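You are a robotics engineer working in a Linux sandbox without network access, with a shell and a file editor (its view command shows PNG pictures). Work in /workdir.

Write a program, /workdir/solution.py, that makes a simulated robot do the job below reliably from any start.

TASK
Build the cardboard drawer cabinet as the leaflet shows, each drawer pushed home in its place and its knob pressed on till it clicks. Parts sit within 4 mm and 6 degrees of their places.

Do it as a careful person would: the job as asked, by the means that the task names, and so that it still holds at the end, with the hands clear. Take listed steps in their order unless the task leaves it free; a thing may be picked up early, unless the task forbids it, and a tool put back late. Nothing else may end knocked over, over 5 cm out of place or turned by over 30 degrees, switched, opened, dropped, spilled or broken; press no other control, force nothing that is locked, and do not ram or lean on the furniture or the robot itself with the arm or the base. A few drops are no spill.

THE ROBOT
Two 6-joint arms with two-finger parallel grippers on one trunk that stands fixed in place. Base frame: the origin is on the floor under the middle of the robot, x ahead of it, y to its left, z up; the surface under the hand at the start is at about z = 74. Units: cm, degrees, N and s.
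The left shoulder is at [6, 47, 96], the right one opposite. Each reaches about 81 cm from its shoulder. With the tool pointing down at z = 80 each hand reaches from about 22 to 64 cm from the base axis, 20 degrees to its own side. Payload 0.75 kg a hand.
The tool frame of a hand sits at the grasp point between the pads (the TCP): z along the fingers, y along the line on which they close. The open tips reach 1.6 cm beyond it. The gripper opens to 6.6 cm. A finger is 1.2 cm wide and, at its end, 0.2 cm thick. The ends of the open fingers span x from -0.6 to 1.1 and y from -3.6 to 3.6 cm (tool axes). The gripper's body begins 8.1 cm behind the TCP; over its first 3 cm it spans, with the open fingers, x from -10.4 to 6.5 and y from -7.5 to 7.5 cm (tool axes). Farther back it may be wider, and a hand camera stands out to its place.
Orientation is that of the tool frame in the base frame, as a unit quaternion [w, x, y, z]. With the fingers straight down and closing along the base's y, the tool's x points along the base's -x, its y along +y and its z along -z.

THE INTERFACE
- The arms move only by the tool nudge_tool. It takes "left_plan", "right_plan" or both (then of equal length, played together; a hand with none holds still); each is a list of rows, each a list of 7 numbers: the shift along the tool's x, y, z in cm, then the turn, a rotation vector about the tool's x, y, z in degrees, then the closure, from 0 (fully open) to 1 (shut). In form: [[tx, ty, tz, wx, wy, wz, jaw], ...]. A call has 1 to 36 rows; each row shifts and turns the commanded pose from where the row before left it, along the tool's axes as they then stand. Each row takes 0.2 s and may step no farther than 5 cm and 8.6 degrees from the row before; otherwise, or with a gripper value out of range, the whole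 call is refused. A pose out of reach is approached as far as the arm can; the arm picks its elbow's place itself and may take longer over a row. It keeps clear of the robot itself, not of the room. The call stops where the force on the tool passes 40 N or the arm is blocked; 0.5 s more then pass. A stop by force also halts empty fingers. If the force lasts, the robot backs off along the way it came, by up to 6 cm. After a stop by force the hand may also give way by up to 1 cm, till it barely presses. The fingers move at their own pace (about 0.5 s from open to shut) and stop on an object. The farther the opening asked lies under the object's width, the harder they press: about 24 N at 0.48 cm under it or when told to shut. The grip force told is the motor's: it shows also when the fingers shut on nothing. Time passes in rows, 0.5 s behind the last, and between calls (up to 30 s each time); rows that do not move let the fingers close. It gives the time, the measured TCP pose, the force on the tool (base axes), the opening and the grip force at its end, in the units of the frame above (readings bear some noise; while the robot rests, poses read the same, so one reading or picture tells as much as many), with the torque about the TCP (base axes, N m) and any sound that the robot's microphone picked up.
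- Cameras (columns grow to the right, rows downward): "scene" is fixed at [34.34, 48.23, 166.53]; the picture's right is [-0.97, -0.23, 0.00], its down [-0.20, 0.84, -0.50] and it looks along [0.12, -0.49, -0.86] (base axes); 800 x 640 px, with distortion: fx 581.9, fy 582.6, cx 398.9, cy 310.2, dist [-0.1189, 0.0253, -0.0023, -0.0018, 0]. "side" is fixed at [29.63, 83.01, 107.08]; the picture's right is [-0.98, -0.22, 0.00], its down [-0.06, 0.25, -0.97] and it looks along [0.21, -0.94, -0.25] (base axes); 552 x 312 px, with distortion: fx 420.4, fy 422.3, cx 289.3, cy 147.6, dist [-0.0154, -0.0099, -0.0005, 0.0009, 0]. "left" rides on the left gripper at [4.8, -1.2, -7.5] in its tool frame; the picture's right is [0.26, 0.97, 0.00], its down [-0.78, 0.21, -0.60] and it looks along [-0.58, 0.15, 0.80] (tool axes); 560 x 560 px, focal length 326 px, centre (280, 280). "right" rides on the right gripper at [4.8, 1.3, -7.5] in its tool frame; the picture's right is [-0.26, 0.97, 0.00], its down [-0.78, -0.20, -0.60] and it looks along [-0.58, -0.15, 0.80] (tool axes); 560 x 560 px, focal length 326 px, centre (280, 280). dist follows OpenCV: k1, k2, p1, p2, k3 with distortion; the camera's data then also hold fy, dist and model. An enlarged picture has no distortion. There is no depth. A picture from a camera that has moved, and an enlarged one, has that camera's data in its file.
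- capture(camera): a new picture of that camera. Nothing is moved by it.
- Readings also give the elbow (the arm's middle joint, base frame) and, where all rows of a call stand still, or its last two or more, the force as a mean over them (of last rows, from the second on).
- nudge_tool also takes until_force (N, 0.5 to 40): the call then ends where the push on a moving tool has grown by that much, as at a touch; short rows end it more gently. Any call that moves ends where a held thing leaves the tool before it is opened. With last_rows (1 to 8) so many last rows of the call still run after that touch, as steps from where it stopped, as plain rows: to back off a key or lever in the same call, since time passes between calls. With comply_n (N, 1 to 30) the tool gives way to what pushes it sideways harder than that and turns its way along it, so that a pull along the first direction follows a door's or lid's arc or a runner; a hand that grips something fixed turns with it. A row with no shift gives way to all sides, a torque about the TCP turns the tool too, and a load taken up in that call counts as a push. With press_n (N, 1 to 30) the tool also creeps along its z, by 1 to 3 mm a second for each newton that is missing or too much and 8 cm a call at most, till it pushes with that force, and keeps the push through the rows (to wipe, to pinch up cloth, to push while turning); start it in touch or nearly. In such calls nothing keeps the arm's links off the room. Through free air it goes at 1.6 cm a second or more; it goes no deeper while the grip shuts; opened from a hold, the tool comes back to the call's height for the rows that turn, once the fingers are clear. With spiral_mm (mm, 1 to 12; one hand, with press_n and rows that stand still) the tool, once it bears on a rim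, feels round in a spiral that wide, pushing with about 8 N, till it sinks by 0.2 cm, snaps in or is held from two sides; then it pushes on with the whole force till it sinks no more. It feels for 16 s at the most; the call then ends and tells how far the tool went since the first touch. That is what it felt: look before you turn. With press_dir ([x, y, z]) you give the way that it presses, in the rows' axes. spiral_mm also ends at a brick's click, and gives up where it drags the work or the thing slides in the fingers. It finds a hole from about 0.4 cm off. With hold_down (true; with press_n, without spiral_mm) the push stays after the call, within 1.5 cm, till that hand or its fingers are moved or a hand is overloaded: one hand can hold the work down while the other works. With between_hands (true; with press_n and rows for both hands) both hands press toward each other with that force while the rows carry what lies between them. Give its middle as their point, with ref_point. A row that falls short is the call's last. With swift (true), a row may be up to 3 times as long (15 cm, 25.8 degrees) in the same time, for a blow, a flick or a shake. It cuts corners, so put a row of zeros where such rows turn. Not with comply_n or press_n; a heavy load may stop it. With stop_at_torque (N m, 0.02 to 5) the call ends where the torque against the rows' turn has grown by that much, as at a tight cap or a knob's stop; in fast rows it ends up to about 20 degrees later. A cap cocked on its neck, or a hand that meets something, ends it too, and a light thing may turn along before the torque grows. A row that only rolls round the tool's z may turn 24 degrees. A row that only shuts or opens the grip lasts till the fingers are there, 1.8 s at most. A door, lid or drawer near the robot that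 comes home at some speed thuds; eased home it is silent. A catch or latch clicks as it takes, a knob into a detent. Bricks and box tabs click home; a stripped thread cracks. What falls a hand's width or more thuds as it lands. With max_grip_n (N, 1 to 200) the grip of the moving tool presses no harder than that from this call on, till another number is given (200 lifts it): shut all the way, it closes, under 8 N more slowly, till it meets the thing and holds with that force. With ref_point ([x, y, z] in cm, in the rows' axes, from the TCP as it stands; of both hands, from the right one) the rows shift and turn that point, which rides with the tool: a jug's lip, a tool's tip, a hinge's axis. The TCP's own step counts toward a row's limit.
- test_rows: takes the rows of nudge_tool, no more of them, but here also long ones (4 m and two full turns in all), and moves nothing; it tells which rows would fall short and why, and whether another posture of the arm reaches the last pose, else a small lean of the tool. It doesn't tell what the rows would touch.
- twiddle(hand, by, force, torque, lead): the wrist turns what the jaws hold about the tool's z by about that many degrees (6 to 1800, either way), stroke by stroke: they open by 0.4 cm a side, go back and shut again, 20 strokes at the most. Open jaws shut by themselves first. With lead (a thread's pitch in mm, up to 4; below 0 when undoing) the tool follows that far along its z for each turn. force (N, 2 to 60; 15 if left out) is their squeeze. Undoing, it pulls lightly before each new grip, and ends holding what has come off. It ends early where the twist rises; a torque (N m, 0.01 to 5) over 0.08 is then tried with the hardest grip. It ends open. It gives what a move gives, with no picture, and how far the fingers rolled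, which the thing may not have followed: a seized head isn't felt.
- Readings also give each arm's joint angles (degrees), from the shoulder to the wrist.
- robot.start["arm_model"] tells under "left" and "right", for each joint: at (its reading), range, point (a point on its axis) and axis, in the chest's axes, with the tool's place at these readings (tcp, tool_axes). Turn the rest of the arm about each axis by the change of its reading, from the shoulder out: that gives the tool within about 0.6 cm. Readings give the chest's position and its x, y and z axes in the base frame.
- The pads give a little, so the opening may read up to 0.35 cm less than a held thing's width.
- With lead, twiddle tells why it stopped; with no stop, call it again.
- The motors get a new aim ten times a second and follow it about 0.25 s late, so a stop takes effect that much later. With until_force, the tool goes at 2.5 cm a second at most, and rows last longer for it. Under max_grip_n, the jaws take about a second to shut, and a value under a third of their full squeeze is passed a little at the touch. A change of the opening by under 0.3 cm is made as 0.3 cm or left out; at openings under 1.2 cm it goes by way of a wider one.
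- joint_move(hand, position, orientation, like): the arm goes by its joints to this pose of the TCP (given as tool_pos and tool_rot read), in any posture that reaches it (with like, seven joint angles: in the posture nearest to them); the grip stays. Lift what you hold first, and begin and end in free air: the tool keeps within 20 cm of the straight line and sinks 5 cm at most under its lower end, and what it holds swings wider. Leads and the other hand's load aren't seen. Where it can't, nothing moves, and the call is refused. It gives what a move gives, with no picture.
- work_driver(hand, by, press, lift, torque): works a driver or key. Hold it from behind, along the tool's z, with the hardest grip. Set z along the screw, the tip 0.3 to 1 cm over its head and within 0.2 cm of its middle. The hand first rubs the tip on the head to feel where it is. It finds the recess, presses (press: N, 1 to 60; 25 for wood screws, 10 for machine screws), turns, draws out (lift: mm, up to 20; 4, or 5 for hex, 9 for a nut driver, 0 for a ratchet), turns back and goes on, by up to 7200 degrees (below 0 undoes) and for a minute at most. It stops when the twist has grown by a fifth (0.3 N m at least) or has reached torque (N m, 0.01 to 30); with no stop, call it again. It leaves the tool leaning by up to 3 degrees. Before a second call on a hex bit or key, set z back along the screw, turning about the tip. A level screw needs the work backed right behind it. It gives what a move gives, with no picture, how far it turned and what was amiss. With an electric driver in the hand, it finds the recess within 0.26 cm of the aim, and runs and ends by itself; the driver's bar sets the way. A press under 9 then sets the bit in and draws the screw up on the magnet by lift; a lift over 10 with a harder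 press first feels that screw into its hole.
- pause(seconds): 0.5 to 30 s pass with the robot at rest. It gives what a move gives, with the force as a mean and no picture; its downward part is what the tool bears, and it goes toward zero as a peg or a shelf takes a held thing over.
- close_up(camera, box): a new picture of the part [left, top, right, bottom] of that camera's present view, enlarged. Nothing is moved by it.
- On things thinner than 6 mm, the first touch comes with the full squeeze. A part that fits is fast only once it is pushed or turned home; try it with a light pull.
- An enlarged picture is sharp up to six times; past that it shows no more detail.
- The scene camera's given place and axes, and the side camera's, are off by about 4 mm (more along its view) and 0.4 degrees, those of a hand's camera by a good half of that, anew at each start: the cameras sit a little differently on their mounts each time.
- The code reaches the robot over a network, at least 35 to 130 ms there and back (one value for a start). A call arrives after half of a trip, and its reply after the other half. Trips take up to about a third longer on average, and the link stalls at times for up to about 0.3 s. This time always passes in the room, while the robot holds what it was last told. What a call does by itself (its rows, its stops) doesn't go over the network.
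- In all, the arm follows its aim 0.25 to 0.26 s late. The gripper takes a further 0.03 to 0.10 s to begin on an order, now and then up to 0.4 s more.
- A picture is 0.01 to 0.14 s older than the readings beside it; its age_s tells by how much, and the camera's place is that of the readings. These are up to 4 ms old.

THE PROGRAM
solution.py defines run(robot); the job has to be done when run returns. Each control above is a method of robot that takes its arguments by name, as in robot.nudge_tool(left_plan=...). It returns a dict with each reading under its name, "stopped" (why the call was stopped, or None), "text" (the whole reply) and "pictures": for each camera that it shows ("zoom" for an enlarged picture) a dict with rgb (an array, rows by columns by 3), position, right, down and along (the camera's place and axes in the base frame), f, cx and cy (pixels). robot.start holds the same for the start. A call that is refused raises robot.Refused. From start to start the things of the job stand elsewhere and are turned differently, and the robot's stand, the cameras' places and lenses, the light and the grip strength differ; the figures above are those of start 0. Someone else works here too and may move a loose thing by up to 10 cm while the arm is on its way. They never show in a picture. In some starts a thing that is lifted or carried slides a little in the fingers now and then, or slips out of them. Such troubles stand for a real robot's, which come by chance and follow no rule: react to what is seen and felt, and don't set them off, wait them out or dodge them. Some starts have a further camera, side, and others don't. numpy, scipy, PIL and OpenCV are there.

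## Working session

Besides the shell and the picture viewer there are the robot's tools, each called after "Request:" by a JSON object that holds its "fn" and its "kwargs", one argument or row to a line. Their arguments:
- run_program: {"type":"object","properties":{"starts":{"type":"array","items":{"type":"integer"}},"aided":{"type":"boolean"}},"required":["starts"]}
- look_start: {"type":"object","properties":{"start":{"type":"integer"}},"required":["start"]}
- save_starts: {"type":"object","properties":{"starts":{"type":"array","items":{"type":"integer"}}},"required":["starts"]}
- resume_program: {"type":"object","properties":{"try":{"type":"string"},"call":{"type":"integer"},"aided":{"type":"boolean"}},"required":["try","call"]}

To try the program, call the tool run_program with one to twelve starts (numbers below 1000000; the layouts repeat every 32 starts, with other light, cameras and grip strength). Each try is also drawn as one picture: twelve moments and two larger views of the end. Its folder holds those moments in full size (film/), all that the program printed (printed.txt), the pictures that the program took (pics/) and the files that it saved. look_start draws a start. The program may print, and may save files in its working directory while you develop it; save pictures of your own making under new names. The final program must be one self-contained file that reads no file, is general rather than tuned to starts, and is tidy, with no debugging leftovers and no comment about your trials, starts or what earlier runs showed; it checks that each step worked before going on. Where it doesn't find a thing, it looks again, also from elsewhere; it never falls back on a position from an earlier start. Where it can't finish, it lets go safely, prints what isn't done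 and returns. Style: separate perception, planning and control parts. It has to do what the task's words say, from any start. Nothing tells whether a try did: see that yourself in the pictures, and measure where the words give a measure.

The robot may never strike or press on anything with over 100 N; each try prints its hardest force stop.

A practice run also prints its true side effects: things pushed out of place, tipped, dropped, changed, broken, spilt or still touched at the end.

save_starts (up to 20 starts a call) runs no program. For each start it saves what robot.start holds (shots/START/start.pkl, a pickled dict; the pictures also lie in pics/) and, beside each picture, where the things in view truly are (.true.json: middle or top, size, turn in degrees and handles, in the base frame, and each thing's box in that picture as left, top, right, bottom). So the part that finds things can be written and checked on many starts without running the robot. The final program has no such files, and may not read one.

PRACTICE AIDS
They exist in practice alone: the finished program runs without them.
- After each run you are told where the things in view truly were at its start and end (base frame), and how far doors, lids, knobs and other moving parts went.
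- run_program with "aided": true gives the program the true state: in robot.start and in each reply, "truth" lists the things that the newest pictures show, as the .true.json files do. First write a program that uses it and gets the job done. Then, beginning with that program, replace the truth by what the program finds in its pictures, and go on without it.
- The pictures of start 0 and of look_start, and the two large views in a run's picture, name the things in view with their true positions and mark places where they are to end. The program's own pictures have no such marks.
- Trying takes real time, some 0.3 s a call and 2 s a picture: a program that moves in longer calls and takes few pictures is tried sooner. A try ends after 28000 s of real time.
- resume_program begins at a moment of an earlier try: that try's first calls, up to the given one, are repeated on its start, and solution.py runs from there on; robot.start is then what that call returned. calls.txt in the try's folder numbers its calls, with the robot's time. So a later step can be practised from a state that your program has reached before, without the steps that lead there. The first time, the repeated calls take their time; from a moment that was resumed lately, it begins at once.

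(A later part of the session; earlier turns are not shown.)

Request:
{"fn": "run_program", "kwargs": {
  "starts": [0,19,5,23],
  "aided": true
}}

```text
start 0: the program ran to its end; ended at 118 s after 135 calls; force stops 0; side effects: none; picture: runs/006_start0/film.png
truly, at the start (base frame, cm): cabinet plinth middle [54.2, -1.8, 75.7], turned 26.0 degrees; cabinet wall middle [53.8, 36.9, 77.4], turned -90.0 degrees; cabinet wall middle [53.8, 33.0, 77.4], turned -90.0 degrees; cabinet wall middle [53.8, 29.1, 77.4], turned -90.0 degrees; cabinet wall middle [53.8, 25.2, 77.4], turned -90.0 degrees; cabinet wall middle [53.8, 21.3, 77.4], turned -90.0 degrees; cabinet wall middle [53.8, 17.4, 77.4], turned -90.0 degrees; cabinet wall middle [53.8, 13.5, 77.4], turned -90.0 degrees; cabinet back middle [63.8, 25.2, 80.5], turned -90.0 degrees; cabinet deck middle [64.1, -28.7, 75.8], turned 102.0 degrees; cabinet roof middle [40.7, 25.2, 76.3], turned -90.0 degrees; wide blue drawer middle [50.9, -39.8, 79.1], turned -88.0 degrees; wide green drawer middle [50.4, -27.8, 79.1], turned -88.0 degrees; narrow red drawer middle [42.6, -34.1, 79.1], turned -88.0 degrees; narrow yellow drawer middle [45.7, -50.2, 78.8], turned -170.0 degrees; narrow white drawer middle [42.3, -23.3, 79.1], turned -127.0 degrees
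truly, at the end (base frame, cm): cabinet plinth middle [54.2, -1.8, 75.7], turned 26.0 degrees; cabinet wall middle [53.8, 36.9, 77.4], turned -90.0 degrees; cabinet wall middle [53.8, 33.0, 77.4], turned -90.0 degrees; cabinet wall middle [53.8, 29.1, 77.4], turned -90.0 degrees; cabinet wall middle [53.8, 25.2, 77.4], turned -90.0 degrees; cabinet wall middle [53.8, 21.3, 77.4], turned -90.0 degrees; cabinet wall middle [53.8, 17.4, 77.4], turned -90.0 degrees; cabinet wall middle [53.8, 13.5, 77.4], turned -90.0 degrees; cabinet back middle [63.8, 25.2, 80.5], turned -90.0 degrees; cabinet deck middle [64.1, -28.7, 75.8], turned 102.0 degrees; cabinet roof middle [40.7, 25.2, 76.3], turned -90.0 degrees; wide blue drawer middle [50.9, -39.8, 79.1], turned -88.0 degrees; wide green drawer middle [50.4, -27.8, 79.1], turned -88.0 degrees; narrow red drawer middle [42.6, -34.1, 79.1], turned -88.0 degrees; narrow yellow drawer middle [45.7, -50.2, 78.8], turned -170.0 degrees; narrow white drawer middle [42.3, -23.3, 79.1], turned -127.0 degrees

start 19: the program ran to its end; ended at 132 s after 140 calls; force stops 0; side effects: none; picture: runs/006_start19/film.png
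truly, at the start (base frame, cm): cabinet plinth middle [51.9, -13.7, 75.7], turned -147.0 degrees; cabinet wall middle [47.1, 31.1, 77.4], turned -92.0 degrees; cabinet wall middle [47.0, 27.3, 77.4], turned -92.0 degrees; cabinet wall middle [46.8, 23.4, 77.4], turned -92.0 degrees; cabinet wall middle [46.6, 19.5, 77.4], turned -92.0 degrees; cabinet wall middle [46.5, 15.6, 77.4], turned -92.0 degrees; cabinet wall middle [46.3, 11.7, 77.4], turned -92.0 degrees; cabinet wall middle [46.1, 7.8, 77.4], turned -92.0 degrees; cabinet back middle [56.6, 19.0, 80.5], turned -92.0 degrees; cabinet deck middle [59.6, -45.2, 75.8], turned -63.0 degrees; cabinet roof middle [33.4, 18.6, 76.3], turned -89.0 degrees; wide blue drawer middle [46.3, -47.1, 79.1], turned -90.0 degrees; wide green drawer middle [46.4, -35.1, 79.1], turned -90.0 degrees; narrow red drawer middle [38.3, -41.1, 79.1], turned -90.0 degrees; narrow yellow drawer middle [38.3, -54.8, 79.1], turned -160.0 degrees; narrow white drawer middle [38.4, -31.9, 79.1], turned -90.0 degrees
truly, at the end (base frame, cm): cabinet plinth middle [51.9, -13.7, 75.7], turned -147.0 degrees; cabinet wall middle [47.1, 31.1, 77.4], turned -92.0 degrees; cabinet wall middle [47.0, 27.3, 77.4], turned -92.0 degrees; cabinet wall middle [46.8, 23.4, 77.4], turned -92.0 degrees; cabinet wall middle [46.6, 19.5, 77.4], turned -92.0 degrees; cabinet wall middle [46.5, 15.6, 77.4], turned -92.0 degrees; cabinet wall middle [46.3, 11.7, 77.4], turned -92.0 degrees; cabinet wall middle [46.1, 7.8, 77.4], turned -92.0 degrees; cabinet back middle [56.6, 19.0, 80.5], turned -92.0 degrees; cabinet deck middle [59.6, -45.2, 75.8], turned -63.0 degrees; cabinet roof middle [33.4, 18.6, 76.3], turned -89.0 degrees; wide blue drawer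 middle [46.3, -47.1, 79.1], turned -90.0 degrees; wide green drawer middle [46.4, -35.1, 79.1], turned -90.0 degrees; narrow red drawer middle [38.3, -41.1, 79.1], turned -90.0 degrees; narrow yellow drawer middle [38.3, -54.8, 79.1], turned -160.0 degrees; narrow white drawer middle [38.4, -31.9, 79.1], turned -90.0 degrees

start 5: the program ran to its end; ended at 129 s after 141 calls; force stops 0; side effects: none; picture: runs/006_start5/film.png
truly, at the start (base frame, cm): cabinet plinth middle [52.5, -10.8, 75.7], turned 99.0 degrees; cabinet wall middle [48.8, 31.9, 77.4], turned -90.0 degrees; cabinet wall middle [48.8, 28.0, 77.4], turned -90.0 degrees; cabinet wall middle [48.8, 24.1, 77.4], turned -90.0 degrees; cabinet wall middle [48.8, 20.2, 77.4], turned -90.0 degrees; cabinet wall middle [48.8, 16.3, 77.4], turned -90.0 degrees; cabinet wall middle [48.8, 12.4, 77.4], turned -90.0 degrees; cabinet wall middle [48.8, 8.5, 77.4], turned -90.0 degrees; cabinet back middle [58.8, 20.2, 80.5], turned -90.0 degrees; cabinet deck middle [57.8, -46.6, 75.8], turned 98.0 degrees; cabinet roof middle [33.7, 18.0, 76.3], turned 90.0 degrees; wide blue drawer middle [45.8, -45.8, 79.1], turned -90.0 degrees; wide green drawer middle [45.8, -33.8, 79.1], turned -90.0 degrees; narrow red drawer middle [37.8, -39.8, 79.1], turned -90.0 degrees; narrow yellow drawer middle [37.7, -56.0, 78.8], turned 170.0 degrees; narrow white drawer middle [36.5, -23.1, 78.9], turned 169.0 degrees
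truly, at the end (base frame, cm): cabinet plinth middle [52.5, -10.8, 75.7], turned 99.0 degrees; cabinet wall middle [48.8, 31.9, 77.4], turned -90.0 degrees; cabinet wall middle [48.8, 28.0, 77.4], turned -90.0 degrees; cabinet wall middle [48.8, 24.1, 77.4], turned -90.0 degrees; cabinet wall middle [48.8, 20.2, 77.4], turned -90.0 degrees; cabinet wall middle [48.8, 16.3, 77.4], turned -90.0 degrees; cabinet wall middle [48.8, 12.4, 77.4], turned -90.0 degrees; cabinet wall middle [48.8, 8.5, 77.4], turned -90.0 degrees; cabinet back middle [58.8, 20.2, 80.5], turned -90.0 degrees; cabinet deck middle [57.8, -46.6, 75.8], turned 98.0 degrees; cabinet roof middle [33.7, 18.0, 76.3], turned 90.0 degrees; wide blue drawer middle [45.8, -45.8, 79.1], turned -90.0 degrees; wide green drawer middle [45.8, -33.8, 79.1], turned -90.0 degrees; narrow red drawer middle [37.8, -39.8, 79.1], turned -90.0 degrees; narrow yellow drawer middle [37.7, -56.0, 78.8], turned 170.0 degrees; narrow white drawer middle [36.5, -23.1, 78.9], turned 169.0 degrees

start 23: the program ran to its end; ended at 125 s after 141 calls; force stops 0; side effects: none; picture: runs/006_start23/film.png
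truly, at the start (base frame, cm): cabinet plinth middle [48.6, -6.0, 75.7], turned 168.0 degrees; cabinet wall middle [48.0, 36.7, 77.4], turned -91.0 degrees; cabinet wall middle [47.9, 32.9, 77.4], turned -91.0 degrees; cabinet wall middle [47.8, 29.0, 77.4], turned -91.0 degrees; cabinet wall middle [47.7, 25.1, 77.4], turned -91.0 degrees; cabinet wall middle [47.6, 21.2, 77.4], turned -91.0 degrees; cabinet wall middle [47.5, 17.3, 77.4], turned -91.0 degrees; cabinet wall middle [47.5, 13.4, 77.4], turned -91.0 degrees; cabinet back middle [57.7, 24.8, 80.5], turned -91.0 degrees; cabinet deck middle [57.1, -30.0, 75.8], turned -70.0 degrees; cabinet roof middle [34.6, 25.3, 76.3], turned -91.0 degrees; wide blue drawer middle [44.7, -41.2, 79.1], turned -91.0 degrees; wide green drawer middle [44.9, -29.2, 79.1], turned -91.0 degrees; narrow red drawer middle [36.8, -35.1, 79.1], turned -91.0 degrees; narrow yellow drawer middle [36.6, -44.3, 79.1], turned -91.0 degrees; narrow white drawer middle [37.0, -25.9, 79.1], turned -91.0 degrees
truly, at the end (base frame, cm): cabinet plinth middle [48.6, -6.0, 75.7], turned 168.0 degrees; cabinet wall middle [48.0, 36.7, 77.4], turned -91.0 degrees; cabinet wall middle [47.9, 32.9, 77.4], turned -91.0 degrees; cabinet wall middle [47.8, 29.0, 77.4], turned -91.0 degrees; cabinet wall middle [47.7, 25.1, 77.4], turned -91.0 degrees; cabinet wall middle [47.6, 21.2, 77.4], turned -91.0 degrees; cabinet wall middle [47.5, 17.3, 77.4], turned -91.0 degrees; cabinet wall middle [47.5, 13.4, 77.4], turned -91.0 degrees; cabinet back middle [57.7, 24.8, 80.5], turned -91.0 degrees; cabinet deck middle [57.1, -30.0, 75.8], turned -70.0 degrees; cabinet roof middle [34.6, 25.3, 76.3], turned -91.0 degrees; wide blue drawer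 middle [44.7, -41.2, 79.1], turned -91.0 degrees; wide green drawer middle [44.9, -29.2, 79.1], turned -91.0 degrees; narrow red drawer middle [36.8, -35.1, 79.1], turned -91.0 degrees; narrow yellow drawer middle [36.6, -44.3, 79.1], turned -91.0 degrees; narrow white drawer middle [37.0, -25.9, 79.1], turned -91.0 degrees
```

```bash
cd /workdir && ls -la . src dev runs v | head -120
```

```text
.:
total 52
drwxr-xr-x  9 agent agent 4096 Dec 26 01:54 .
drwxr-xr-x 22 root  root  4096 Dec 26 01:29 ..
drwxr-xr-x  3 agent agent 4096 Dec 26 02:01 dev
-rw-r--r--  1 agent agent  760 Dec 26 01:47 mont.py
drwxr-xr-x  2 agent agent 4096 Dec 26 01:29 pics
-rw-r--r--  1 agent agent  759 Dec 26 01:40 rect_leaf.py
drwxr-xr-x 16 agent agent 4096 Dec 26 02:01 runs
drwxr-xr-x 34 agent agent 4096 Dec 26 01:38 shots
-rw-r--r--  1 agent agent 2783 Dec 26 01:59 solution.py
drwxr-xr-x  3 agent agent 4096 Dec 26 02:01 src
drwxr-xr-x  3 agent agent 4096 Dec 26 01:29 start0
drwxr-xr-x  2 agent agent 4096 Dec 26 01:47 v

dev:
total 32
drwxr-xr-x 3 agent agent 4096 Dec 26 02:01 .
drwxr-xr-x 9 agent agent 4096 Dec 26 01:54 ..
drwxr-xr-x 2 agent agent 4096 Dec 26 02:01 __pycache__
-rw-r--r-- 1 agent agent 1605 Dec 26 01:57 g_plinth.py
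-rw-r--r-- 1 agent agent 2343 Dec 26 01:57 gfit.py
-rw-r--r-- 1 agent agent 1481 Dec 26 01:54 m1.py
-rw-r--r-- 1 agent agent 1127 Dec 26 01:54 meas.py
-rw-r--r-- 1 agent agent 1622 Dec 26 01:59 simple.py

runs:
total 64
drwxr-xr-x 16 agent agent 4096 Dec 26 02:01 .
drwxr-xr-x  9 agent agent 4096 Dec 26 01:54 ..
drwxr-xr-x  4 agent agent 4096 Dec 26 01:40 003_start0
drwxr-xr-x  4 agent agent 4096 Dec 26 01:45 004_start0
drwxr-xr-x  4 agent agent 4096 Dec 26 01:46 005_start0
drwxr-xr-x  4 agent agent 4096 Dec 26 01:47 005_start1
drwxr-xr-x  4 agent agent 4096 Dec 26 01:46 005_start12
drwxr-xr-x  4 agent agent 4096 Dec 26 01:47 005_start26
drwxr-xr-x  4 agent agent 4096 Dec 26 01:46 005_start35
drwxr-xr-x  4 agent agent 4096 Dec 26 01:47 005_start46
drwxr-xr-x  4 agent agent 4096 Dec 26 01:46 005_start6
drwxr-xr-x  4 agent agent 4096 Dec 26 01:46 005_start7
drwxr-xr-x  4 agent agent 4096 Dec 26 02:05 006_start0
drwxr-xr-x  4 agent agent 4096 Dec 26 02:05 006_start19
drwxr-xr-x  4 agent agent 4096 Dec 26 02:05 006_start23
drwxr-xr-x  4 agent agent 4096 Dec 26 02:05 006_start5

src:
total 40
drwxr-xr-x 3 agent agent  4096 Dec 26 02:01 .
drwxr-xr-x 9 agent agent  4096 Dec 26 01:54 ..
drwxr-xr-x 2 agent agent  4096 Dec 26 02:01 __pycache__
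-rw-r--r-- 1 agent agent  7438 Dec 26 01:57 a_geometry.py
-rw-r--r-- 1 agent agent 12910 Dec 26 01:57 c_edges.py
-rw-r--r-- 1 agent agent  4094 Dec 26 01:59 f_kinematics.py

v:
total 26380
drwxr-xr-x 2 agent agent    4096 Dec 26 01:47 .
drwxr-xr-x 9 agent agent    4096 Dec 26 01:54 ..
-rw-r--r-- 1 agent agent 2574693 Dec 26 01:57 a.png
-rw-r--r-- 1 agent agent 2627828 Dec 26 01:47 b.png
-rw-r--r-- 1 agent agent 2532063 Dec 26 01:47 c.png
-rw-r--r-- 1 agent agent 3837584 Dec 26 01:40 leaf.png
-rw-r--r-- 1 agent agent 3915433 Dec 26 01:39 m0.png
-rw-r--r-- 1 agent agent 3838938 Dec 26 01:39 m1.png
-rw-r--r-- 1 agent agent 3924351 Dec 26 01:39 m2.png
-rw-r--r-- 1 agent agent 3738010 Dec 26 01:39 m3.png
```

```bash
cd /workdir && cat src/a_geometry.py src/c_edges.py src/f_kinematics.py
```

```text
import itertools
import math
from dataclasses import dataclass, field

import cv2
import numpy as np
from scipy import ndimage
from scipy.spatial.transform import Rotation

# =============================================================================
# Geometry: poses are 4 x 4 matrices, lengths are in cm
# =============================================================================

X, Y, Z = np.eye(3)
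DEG = math.pi / 180


def unit(v):
    v = np.asarray(v, float)
    return v / np.maximum(np.linalg.norm(v, axis=-1, keepdims=True), 1e-12)


def pose(position=(0, 0, 0), rotation=None):
    T = np.eye(4)
    T[:3, 3] = position
    if rotation is not None:
        T[:3, :3] = rotation
    return T


def shift(x=0.0, y=0.0, z=0.0):
    return pose((x, y, z))


def rotation(vector):
    return cv2.Rodrigues(np.asarray(vector, float))[0]


def rotation_vector(R):
    return Rotation.from_matrix(R[..., :3, :3]).as_rotvec()


def turn(axis, degrees):
    return pose(rotation=rotation(np.asarray(axis, float) * degrees * DEG))


def inverse(T):
    out = np.zeros_like(T)
    out[..., :3, :3] = np.swapaxes(T[..., :3, :3], -1, -2)
    out[..., :3, 3] = -np.einsum("...ji,...j->...i", T[..., :3, :3], T[..., :3, 3])
    out[..., 3, 3] = 1
    return out


def apply(T, points):
    return np.asarray(points, float) @ T[:3, :3].T + T[:3, 3]


def moved(T, step):
    """T after a small step (shift, rotation vector) along its own axes."""
    return T @ pose(step[:3], rotation(step[3:]))


def step_between(A, B):
    """The step along A's axes that leads to B."""
    D = inverse(A) @ B
    return np.concatenate([D[..., :3, 3], rotation_vector(D)], axis=-1)


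def gap_between(A, B):
    """Distance (cm) and angle (degrees) between two poses."""
    step = step_between(A, B)
    return np.linalg.norm(step[:3]), np.linalg.norm(step[3:]) / DEG


def blend(A, B, share):
    return moved(A, share * step_between(A, B))


def lifted(T, vector):
    """T shifted along the world's axes."""
    return pose(vector) @ T


def heading(vector):
    return math.degrees(math.atan2(vector[1], vector[0]))


def direction(degrees):
    return np.array([math.cos(degrees * DEG), math.sin(degrees * DEG), 0.0])


def flat_pose(x, y, z, yaw):
    return shift(x, y, z) @ turn(Z, yaw)


def frame(position, z_axis, y_axis):
    z_axis = unit(z_axis)
    x_axis = unit(np.cross(y_axis, z_axis))
    return pose(position, np.column_stack([x_axis, np.cross(z_axis, x_axis), z_axis]))


def cross_matrix(v):
    return np.array([[0, -v[2], v[1]], [v[2], 0, -v[0]], [-v[1], v[0], 0.0]])


def step_map(T):
    """Maps a step along the axes of A to the same motion as a step of A @ T."""
    Rt = T[:3, :3].T
    return np.block([[Rt, -Rt @ cross_matrix(T[:3, 3])], [np.zeros((3, 3)), Rt]])


def tone(rgb):
    """Brightness and two colour ratios, as logarithms."""
    rgb = np.asarray(rgb, np.float32)
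    r, g, b = np.moveaxis(np.log(rgb + 16), -1, 0)
    return np.stack([np.log(rgb.mean(-1) + 12), 1.3 * (r - g), (r + g) / 2 - b], axis=-1)


@dataclass
class Solid:
    """A convex piece. Of a round one only the outline shows as an edge."""

    vertices: np.ndarray
    faces: list
    paint: tuple
    round: bool = False

    def placed(self, T):
        return Solid(apply(T, self.vertices), self.faces, self.paint, self.round)


def loft(rings, paint, round=False):
    n, m = len(rings[0]), len(rings)
    faces = [list(range(n)), list(range((m - 1) * n, m * n))]
    for k, i in itertools.product(range(m - 1), range(n)):
        j = (i + 1) % n
        faces.append([k * n + i, k * n + j, (k + 1) * n + j, (k + 1) * n + i])
    return Solid(np.concatenate(rings).astype(float), faces, paint, round)


def prism(outline, axis, span, paint):
    """The outline (in the two other axes, in their order) drawn out along an axis."""
    return loft([np.insert(np.array(outline, float), axis, w, axis=1) for w in span], paint)


def box(xs, ys, zs, paint):
    return prism([(xs[0], ys[0]), (xs[1], ys[0]), (xs[1], ys[1]), (xs[0], ys[1])], 2, zs, paint)


def lathe(profile, paint, sides=20):
    """A body of revolution about z from (radius, height) pairs."""
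    a = np.arange(sides) * 2 * math.pi / sides
    swell = 2 / (1 + math.cos(math.pi / sides))
    rings = [np.column_stack([swell * r * np.cos(a), swell * r * np.sin(a), np.full(sides, h)]) for r, h in profile]
    return loft(rings, paint, round=True)


class Shape:
    """A rigid thing made of convex pieces, with its face planes and edges."""

    def __init__(self, solids):
        self.solids = solids
        planes, first, paints, ends, sides, creases = [], [], [], [], [], []
        for solid in solids:
            first.append(len(planes))
            V, middle, owner = solid.vertices, solid.vertices.mean(0), {}
            for face in solid.faces:
                P = V[face]
                normal = unit(np.cross(P, np.roll(P, -1, 0)).sum(0))
                normal *= np.sign(normal @ (P[0] - middle))
                planes.append([*normal, -normal @ P.mean(0)])
                paints.append(solid.paint)
                for i, j in zip(face, face[1:] + face[:1]):
                    other = owner.pop((min(i, j), max(i, j)), None)
                    if other is None:
                        owner[min(i, j), max(i, j)] = normal
                    else:
                        ends.append([V[i], V[j]])
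                        sides.append([normal, other])
                        creases.append(not solid.round or normal @ other < 0.4)
        self.planes, self.first, self.tones = np.array(planes), np.array(first), tone(paints)
        self.ends, self.sides, self.creases = np.array(ends), np.array(sides), np.array(creases)
        self.vertices = np.concatenate([s.vertices for s in solids])
        self.low, self.high = self.vertices.min(0), self.vertices.max(0)
        self.middle = (self.low + self.high) / 2
        self.radius = np.linalg.norm(self.vertices - self.middle, axis=1).max()
        self.planes32 = self.planes.astype(np.float32)

    def cast(self, origin, rays, shrink=0.0):
        """For rays origin + t * ray: the t of the first hit (inf for none) and the plane hit."""
        reach = np.full(len(rays), np.inf)
        plane = np.zeros(len(rays), int)
        to_middle = self.middle - origin
        along = rays @ to_middle / np.einsum("ij,ij->i", rays, rays)
        near = np.flatnonzero(np.linalg.norm(rays * along[:, None] - to_middle, axis=1) < self.radius + abs(shrink))
        if len(near) == 0:
            return reach, plane
        height = (self.planes[:, :3] @ origin + self.planes[:, 3] + shrink).astype(np.float32)
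        rate = self.planes32[:, :3] @ rays[near].T.astype(np.float32)
        rate[np.abs(rate) < 1e-7] = 1e-7
        t = -height[:, None] / rate
        entry, leave = np.where(rate < 0, t, -np.inf), np.where(rate > 0, t, np.inf)
        t_in, t_out = np.maximum.reduceat(entry, self.first), np.minimum.reduceat(leave, self.first)
        best = np.where((t_in < t_out) & (t_out > 0), t_in, np.inf).min(0)
        reach[near], plane[near] = best, np.argmax(entry == best, axis=0)
        return reach, plane

    def clearance(self, points):
        """A lower bound of each point's distance from the shape; below 0 inside it."""
        height = self.planes32[:, :3] @ points.T.astype(np.float32) + self.planes32[:, 3:]
        return np.maximum.reduceat(height, self.first).min(0)
from a_geometry import *  # dev

# =============================================================================
# Perception, part 1: fitting a known shape to the edges in a picture
# =============================================================================


class View:
    """A picture without distortion, with the camera's pose as it was given."""

    def __init__(self, picture, camera):
        self.camera = camera
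        u, _, vt = np.linalg.svd(np.column_stack([picture["right"], picture["down"], picture["along"]]))
        self.given = pose(picture["position"], u @ vt)
        self.f, self.centre = float(picture["f"]), np.array([picture["cx"], picture["cy"]]) - 0.5
        self.rgb = np.ascontiguousarray(picture["rgb"])
        self.size = np.array(self.rgb.shape[1::-1])
        if picture.get("dist") is not None:
            K = np.array([[self.f, 0, self.centre[0]], [0, self.f, self.centre[1]], [0, 0, 1]])
            lens = K.copy()
            lens[1, 1] = picture.get("fy", self.f)
            maps = cv2.initUndistortRectifyMap(lens, np.array(picture["dist"], float), None, K, tuple(self.size), cv2.CV_32FC1)
            self.rgb = cv2.remap(self.rgb, *maps, cv2.INTER_CUBIC, borderMode=cv2.BORDER_REPLICATE)
        self.levels = []

    def level(self, n):
        """The picture's tones at 1 / 2**n of its size."""
        if not self.levels:
            self.levels.append(tone(cv2.GaussianBlur(self.rgb.astype(np.float32), (0, 0), 0.8)))
        while len(self.levels) <= n:
            self.levels.append(cv2.pyrDown(self.levels[-1]))
        return self.levels[n]

    def project(self, points):
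        """Pixels of points that are given in the camera's axes."""
        return self.f * points[..., :2] / np.maximum(points[..., 2:], 0.1) + self.centre

    def rays(self, pixels):
        xy = (np.asarray(pixels, float) - self.centre) / self.f
        return np.concatenate([xy, np.ones_like(xy[..., :1])], axis=-1)

    def inside(self, pixels, margin=2):
        return np.all((pixels >= margin) & (pixels <= self.size - 1 - margin), axis=-1)


def hidden(points, blockers, shrink=0.02):
    """Which points (camera axes) lie behind one of the (shape, pose in the camera) pairs."""
    covered = np.zeros(len(points), bool)
    for shape, T in blockers:
        back = inverse(T)
        covered |= shape.cast(back[:3, 3], points @ back[:3, :3].T, shrink)[0] < 1
    return covered


@dataclass
class Outline:
    """Points on the visible edges of a shape, and how a step of the shape moves them across."""

    points: np.ndarray
    pixels: np.ndarray
    normals: np.ndarray
    slopes: np.ndarray
    edge: np.ndarray
    share: np.ndarray


def outline_of(view, shape, T, blockers=(), count=500, spacing=4.0):
    eye = inverse(T)[:3, 3]
    facing = np.einsum("esk,ek->es", shape.sides, eye - shape.ends[:, 0]) > 0
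    edges = np.flatnonzero(np.where(shape.creases, facing.any(1), facing[:, 0] != facing[:, 1]))
    ends = apply(T, shape.ends[edges])
    ahead = (ends[..., 2] > 0.5).any(1)
    edges, ends = edges[ahead], ends[ahead]
    lengths = np.minimum(np.linalg.norm(np.diff(view.project(ends), axis=1)[:, 0], axis=1), 3 * view.size.max())
    spacing = max(spacing, lengths.sum() / (4 * count))
    n = np.floor(lengths / spacing + 0.6).astype(int)
    edge = np.repeat(edges, n)
    share = (np.arange(n.sum()) - np.repeat(np.cumsum(n) - n, n) + 0.5) / np.repeat(n, n)
    run = shape.ends[edge, 1] - shape.ends[edge, 0]
    points = shape.ends[edge, 0] + share[:, None] * run
    seen = apply(T, points)
    keep = np.flatnonzero((seen[:, 2] > 1) & view.inside(view.project(seen), 4))
    keep = keep[~hidden(seen[keep], [(shape, T), *blockers])]
    if len(keep) > count:
        keep = keep[np.linspace(0, len(keep) - 1, count).astype(int)]
    points, seen, run = points[keep], seen[keep], run[keep] @ T[:3, :3].T
    tangents = unit(run[:, :2] - seen[:, :2] * (run[:, 2] / seen[:, 2])[:, None])
    normals = np.column_stack([-tangents[:, 1], tangents[:, 0]])
    push = np.column_stack([normals, -(normals * seen[:, :2]).sum(1) / seen[:, 2]]) * (view.f / seen[:, 2:])
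    push = push @ T[:3, :3]
    return Outline(points, view.project(seen), normals, np.hstack([push, np.cross(points, push)]), edge[keep], share[keep])


def expected_tones(view, pixels, scene):
    """The tone of the nearest thing at each pixel, lit from above; nan where nothing is known."""
    rays = view.rays(pixels.reshape(-1, 2))
    nearest, tones = np.full(len(rays), np.inf), np.full((len(rays), 3), np.nan)
    normals = np.zeros((len(rays), 3))
    for shape, T in scene:
        back = inverse(T)
        reach, plane = shape.cast(back[:3, 3], rays @ back[:3, :3].T)
        front = np.flatnonzero((reach < nearest) & (reach > 0))
        nearest[front], tones[front] = reach[front], shape.tones[plane[front]]
        normals[front] = shape.planes[plane[front], :3] @ (view.given @ T)[:3, :3].T
    tones[:, 0] += 0.6 * (np.maximum(normals[:, 2], -0.5) - 1)
    size = pixels.shape[:-1]
    return tones.reshape(*size, 3), normals.reshape(*size, 3), np.minimum(nearest, 1e4).reshape(size)


@dataclass
class Peaks:
    """For each outline point the edges found across it (offset in pixels, strength from 0 to 1), and its worth."""

    offsets: np.ndarray
    strengths: np.ndarray
    worth: np.ndarray


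def edge_peaks(view, outline, scene, level, reach, keep):
    """Looks across each outline point for edges with the tones that the scene would have on both sides."""
    taps = np.array([-2.2, -1.1, -0.25, 0.25, 1.1, 2.2])
    wanted, facing, depth = expected_tones(view, outline.pixels[:, None] + 2**level * taps[:, None] * outline.normals[:, None], scene)
    jumps = np.nan_to_num(np.linalg.norm(np.diff(wanted, axis=1), axis=2), nan=0.4)
    jumps += 0.15 * np.linalg.norm(np.diff(facing, axis=1), axis=2) + 0.12 * (np.abs(np.diff(depth, axis=1)) > 0.3 + 0.01 * 2**level * depth[:, 1:])
    jumps *= [0.4, 1, 1, 1, 0.4]
    bias = jumps @ (taps[1:] + taps[:-1]) / 2 / (jumps.sum(1) + 1e-6)
    worth = np.minimum(jumps.sum(1) / 0.45, 1) * np.minimum(2.5 * jumps[:, 2] / (jumps.sum(1) + 1e-6), 1)
    low, high = (wanted[:, 0] + wanted[:, 1]) / 2, (wanted[:, 4] + wanted[:, 5]) / 2

    across = np.arange(-reach - 2, reach + 3, dtype=np.float32)
    normals = outline.normals.astype(np.float32)
    line = (outline.pixels / 2**level + bias[:, None] * normals).astype(np.float32)[:, None] + across[:, None] * normals[:, None]
    along = normals[:, None, ::-1] * np.float32([1, -1])
    image = view.level(level)
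    rows = [cv2.remap(image, line + np.float32(d) * along, None, cv2.INTER_LINEAR, borderMode=cv2.BORDER_REPLICATE) for d in (-3, -1.5, 0, 1.5, 3)]
    profile = sum(rows) / len(rows)
    slope = np.linalg.norm(profile[:, 2:] - profile[:, :-2], axis=2) / 2
    sideways = np.linalg.norm(rows[3] + rows[4] - rows[0] - rows[1], axis=2)[:, 2:-2] / 9
    before, here, after = slope[:, :-2], slope[:, 1:-1], slope[:, 2:]
    clean = np.maximum(here - 0.7 * sideways, 0) ** 2
    strength = np.where((here > before) & (here >= after), clean / (clean + 0.02**2), 0)
    offset = across[2:-2] + 0.5 * (before - after) / np.minimum(before - 2 * here + after, -1e-9)

    seen_low, seen_high = profile[:, :-4], profile[:, 4:]
    change, due = seen_high - seen_low, np.nan_to_num(high - low)[:, None]
    known = np.isfinite(high - low)[:, :1]
    due_colour = np.linalg.norm(due[..., 1:], axis=2)
    wrong = known * (np.linalg.norm(change[..., 1:] - 0.8 * due[..., 1:], axis=2) / (0.12 + 0.3 * due_colour + 0.12 * np.abs(change[..., 0]))) ** 2
    wrong += 8 * np.minimum(due[..., 0] ** 2, 0.3) * (change[..., 0] * due[..., 0] < 0) / (1 + 4 * due_colour)
    for seen, side in ((seen_low, low), (seen_high, high)):
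        miss = np.nan_to_num(np.linalg.norm(seen[..., 1:] - side[:, None, 1:], axis=2))
        wrong += (np.maximum(miss - 0.2 - 0.3 * np.nan_to_num(np.linalg.norm(side[:, None, 1:], axis=2)), 0) / 0.2) ** 2
    strength *= 0.06 + 0.94 * np.exp(-0.5 * wrong)
    best = np.argsort(-strength, axis=1)[:, :keep]
    return Peaks(np.take_along_axis(offset, best, 1).clip(-reach - 1, reach + 1), np.take_along_axis(strength, best, 1), worth)


@dataclass
class Fit:
    """A shape's pose in the camera's axes, with what the edges alone tell about it."""

    pose: np.ndarray
    information: np.ndarray
    pull: np.ndarray
    support: float
    count: int

    @property
    def score(self):
        return (self.support - 0.25) * self.count


def climb(slopes, peaks, steps, mean, stiffness, widths, weight):
    """Improves several guesses of the step at once, over ever narrower edges."""
    for width in widths:
        miss = peaks.offsets[None] - (steps @ slopes.T)[:, :, None]
        likely = peaks.strengths[None] * np.exp(-0.5 * (miss / width) ** 2)
        total = likely.sum(2)
        trust = weight * peaks.worth / (total + 0.15) / width**2
        information = np.einsum("gn,ni,nj->gij", total * trust, slopes, slopes, optimize=True)
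        pull = ((likely * miss).sum(2) * trust) @ slopes
        change = np.linalg.solve(information + stiffness, (pull + (mean - steps) @ stiffness)[..., None])[..., 0]
        steps = steps + change
    off = steps - mean
    merit = weight * np.log1p(likely.max(2) / 0.15) @ peaks.worth - 0.5 * np.einsum("gi,ij,gj->g", off, stiffness, off)
    return steps, merit, information, pull - np.einsum("gij,gj->gi", information, change), likely.max(2)


def best_guesses(slopes, peaks, reach, mean, covariance, rng, count):
    """Draws steps from the prior and returns distinct ones that put most of the outline on edges."""
    pick = np.linspace(0, len(slopes) - 1, min(len(slopes), 160)).astype(int)
    slopes, offsets, strengths = slopes[pick], peaks.offsets[pick], peaks.strengths[pick]
    grid = np.arange(-reach - 6, reach + 7)
    table = (strengths[:, :, None] * np.exp(-0.5 * ((offsets[:, :, None] - grid) / 1.8) ** 2)).max(1)
    table = (np.log1p(table / 0.3) * peaks.worth[pick, None]).astype(np.float32)
    table -= 0.5 * ndimage.uniform_filter1d(table, 15, axis=1)
    root = np.linalg.cholesky(covariance + 1e-12 * np.eye(6))
    white = rng.normal(size=(2500, 6)) * rng.uniform(0.3, 1.6, (2500, 1))
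    white[0] = 0
    for spread in (0.3, 0.12, None):
        moves = ((mean + white @ root.T) @ slopes.T).astype(np.float32)
        cells = np.clip(np.rint(moves - grid[0]), 0, len(grid) - 1).astype(int)
        merit = table[np.arange(len(slopes)), cells].mean(1) - 0.003 * (white**2).sum(1)
        chosen = []
        for i in np.argsort(-merit)[:300]:
            if not chosen or np.sqrt(((moves[chosen] - moves[i]) ** 2).mean(1)).min() > 1.2:
                chosen.append(i)
                if len(chosen) == (20 if spread else count):
                    break
        white = white[chosen]
        if spread:
            white = np.concatenate([white, np.repeat(white, 50, 0) + spread * rng.normal(size=(50 * len(white), 6))])
    return mean + white @ root.T


def fit_shape(view, shape, prior, covariance, blockers=(), search=True):
    """The pose near the prior (camera axes; covariance along the shape's axes) at which shape and picture agree best."""
    rng = np.random.default_rng(1)
    stiffness = np.linalg.inv(covariance + 1e-10 * np.eye(6))
    T, doubt, level = prior, covariance, None
    for _ in range(7):
        outline = outline_of(view, shape, T, blockers, spacing=3.0)
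        n = len(outline.points)
        if n < 12:
            return Fit(prior, np.zeros((6, 6)), np.zeros(6), 0.0, n)
        spread = 3 * np.sqrt(np.percentile(np.einsum("ni,ij,nj->n", outline.slopes, doubt, outline.slopes), 80))
        first, last = level is None, level == 0
        extent = np.ptp(outline.pixels, axis=0).max()
        coarsest = int(np.clip(np.log2(max(extent, 1) / 45), 0, 3))
        level = int(np.clip(np.ceil(np.log2(max(spread, 1) / 24)), 0, coarsest)) if first else max(level - 1, 0)
        reach = int(np.clip(spread / 2**level, 4, 60))
        peaks = edge_peaks(view, outline, [(shape, T), *blockers], level, reach, min(3 + reach // 4, 12))
        slopes, mean = outline.slopes / 2**level, step_between(T, prior)
        weight = min(1.0, 60 / n)
        if search and not last and reach > 4:
            steps = best_guesses(slopes, peaks, reach, mean * first, doubt, rng, 8)
        else:
            steps = np.zeros((1, 6))
        widths = (1.0, 0.8, 0.7, 0.7) if last else (2.0, 1.6, 1.3, 1.0, 1.0, 0.8, 0.8)
        steps, merit, information, pull, hits = climb(slopes, peaks, steps, mean, stiffness, widths, weight)
        k = np.argmax(merit)
        T = moved(T, steps[k])
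        if last:
            break
        doubt = np.linalg.inv(stiffness + information[k] * 2.0 / (weight * n * 3))
    return Fit(T, information[k], pull[k], float(hits[k] @ peaks.worth / (peaks.worth.sum() + 1)), int(peaks.worth.sum()))
from a_geometry import *  # dev

# =============================================================================
# Planning, part 1: the arms' kinematics
# Joint angles (radians) count alike for both arms: waist, shoulder, elbow,
# forearm roll, wrist pitch, wrist roll.
# =============================================================================

UPPER_ARM, UPPER_BEND, FOREARM, HAND_LENGTH = 30.594, 11.31 * DEG, 30.0, 19.95
JOINT_LOW = np.array([-170, -100, 24, -168, -100, -168]) * DEG
JOINT_HIGH = np.array([170, 68, 172, 168, 122, 168]) * DEG
TOOL_IN_WRIST = np.array([[0, 0, 1], [0, 1, 0], [-1, 0, 0.0]])


def about(axis, angles):
    """Rotation matrices about the x (0), y (1) or z (2) axis."""
    c, s = np.cos(angles), np.sin(angles)
    i, j = (axis + 1) % 3, (axis + 2) % 3
    R = np.zeros((*np.shape(angles), 3, 3))
    R[..., axis, axis], R[..., i, i], R[..., j, j], R[..., i, j], R[..., j, i] = 1, c, c, -s, s
    return R


class Kinematics:
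    def __init__(self, side, start):
        self.shoulder = np.array(start["chest position"]) + start["arm_model"][side]["point"][1]
        self.signs = np.array([-1, 1, 1, -1, 1, -1]) if side == "left" else np.ones(6)

    def from_reading(self, angles):
        return np.delete(angles, 2) * self.signs * DEG

    def chain(self, q):
        """The tool's pose, and a point on each joint's axis with that axis."""
        q = np.asarray(q, float)
        waist = about(2, q[..., 0])
        lean = q[..., 1] + UPPER_BEND
        elbow = self.shoulder + UPPER_ARM * (waist[..., 0] * np.sin(lean)[..., None] + Z * np.cos(lean)[..., None])
        fore = waist @ about(1, q[..., 1] + q[..., 2] - math.pi / 2)
        wrist = elbow + FOREARM * fore[..., 0]
        rolled = fore @ about(0, q[..., 3])
        pitched = rolled @ about(1, q[..., 4])
        T = np.zeros((*q.shape[:-1], 4, 4))
        T[..., :3, :3], T[..., :3, 3], T[..., 3, 3] = pitched @ about(0, q[..., 5]) @ TOOL_IN_WRIST, wrist + HAND_LENGTH * pitched[..., 0], 1
        base = np.broadcast_to(self.shoulder, elbow.shape)
        points = np.stack([base, base, elbow, wrist, wrist, wrist], axis=-2)
        axes = np.stack([waist[..., 2], waist[..., 1], waist[..., 1], fore[..., 0], rolled[..., 1], pitched[..., 0]], axis=-2)
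        return T, points, axes

    def tool(self, q):
        return self.chain(q)[0]

    def jacobian(self, q):
        """How each joint steps the tool along the tool's own axes."""
        T, points, axes = self.chain(q)
        return np.vstack([(np.cross(axes, T[:3, 3] - points) @ T[:3, :3]).T, (axes @ T[:3, :3]).T])

    def solve(self, T, flipped=False):
        """Joint angles for tool poses, with the wrist bent down or (flipped) up; nan out of reach."""
        wrist = T[..., :3, 3] - HAND_LENGTH * T[..., :3, 2] - self.shoulder
        out, span = np.hypot(wrist[..., 0], wrist[..., 1]), np.linalg.norm(wrist, axis=-1)
        with np.errstate(invalid="ignore"):
            bend = np.arccos((span**2 - UPPER_ARM**2 - FOREARM**2) / (2 * UPPER_ARM * FOREARM))
        lean = np.arctan2(out, wrist[..., 2]) - np.arctan2(FOREARM * np.sin(bend), UPPER_ARM + FOREARM * np.cos(bend))
        waist = np.arctan2(wrist[..., 1], wrist[..., 0])
        fore = about(2, waist) @ about(1, lean + bend - math.pi / 2)
        W = np.swapaxes(fore, -1, -2) @ T[..., :3, :3] @ TOOL_IN_WRIST.T
        s = np.where(flipped, -1.0, 1.0)
        roll, spin = np.arctan2(s * W[..., 1, 0], -s * W[..., 2, 0]), np.arctan2(s * W[..., 0, 1], s * W[..., 0, 2])
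        return np.stack([waist, lean - UPPER_BEND, bend + UPPER_BEND, roll, s * np.arccos(W[..., 0, 0].clip(-1, 1)), spin], axis=-1)

    def nearest(self, T, like):
        """The solution for one pose that lies nearest to the given angles."""
        both = np.array([self.solve(T), self.solve(T, True)])
        both = like + (both - like + math.pi) % (2 * math.pi) - math.pi
        return both[np.argmin(np.nan_to_num(np.abs(both - like).sum(1), nan=99))]


def within_range(q, margin=0.0):
    return np.all((q >= JOINT_LOW + margin) & (q <= JOINT_HIGH - margin), axis=-1)
```

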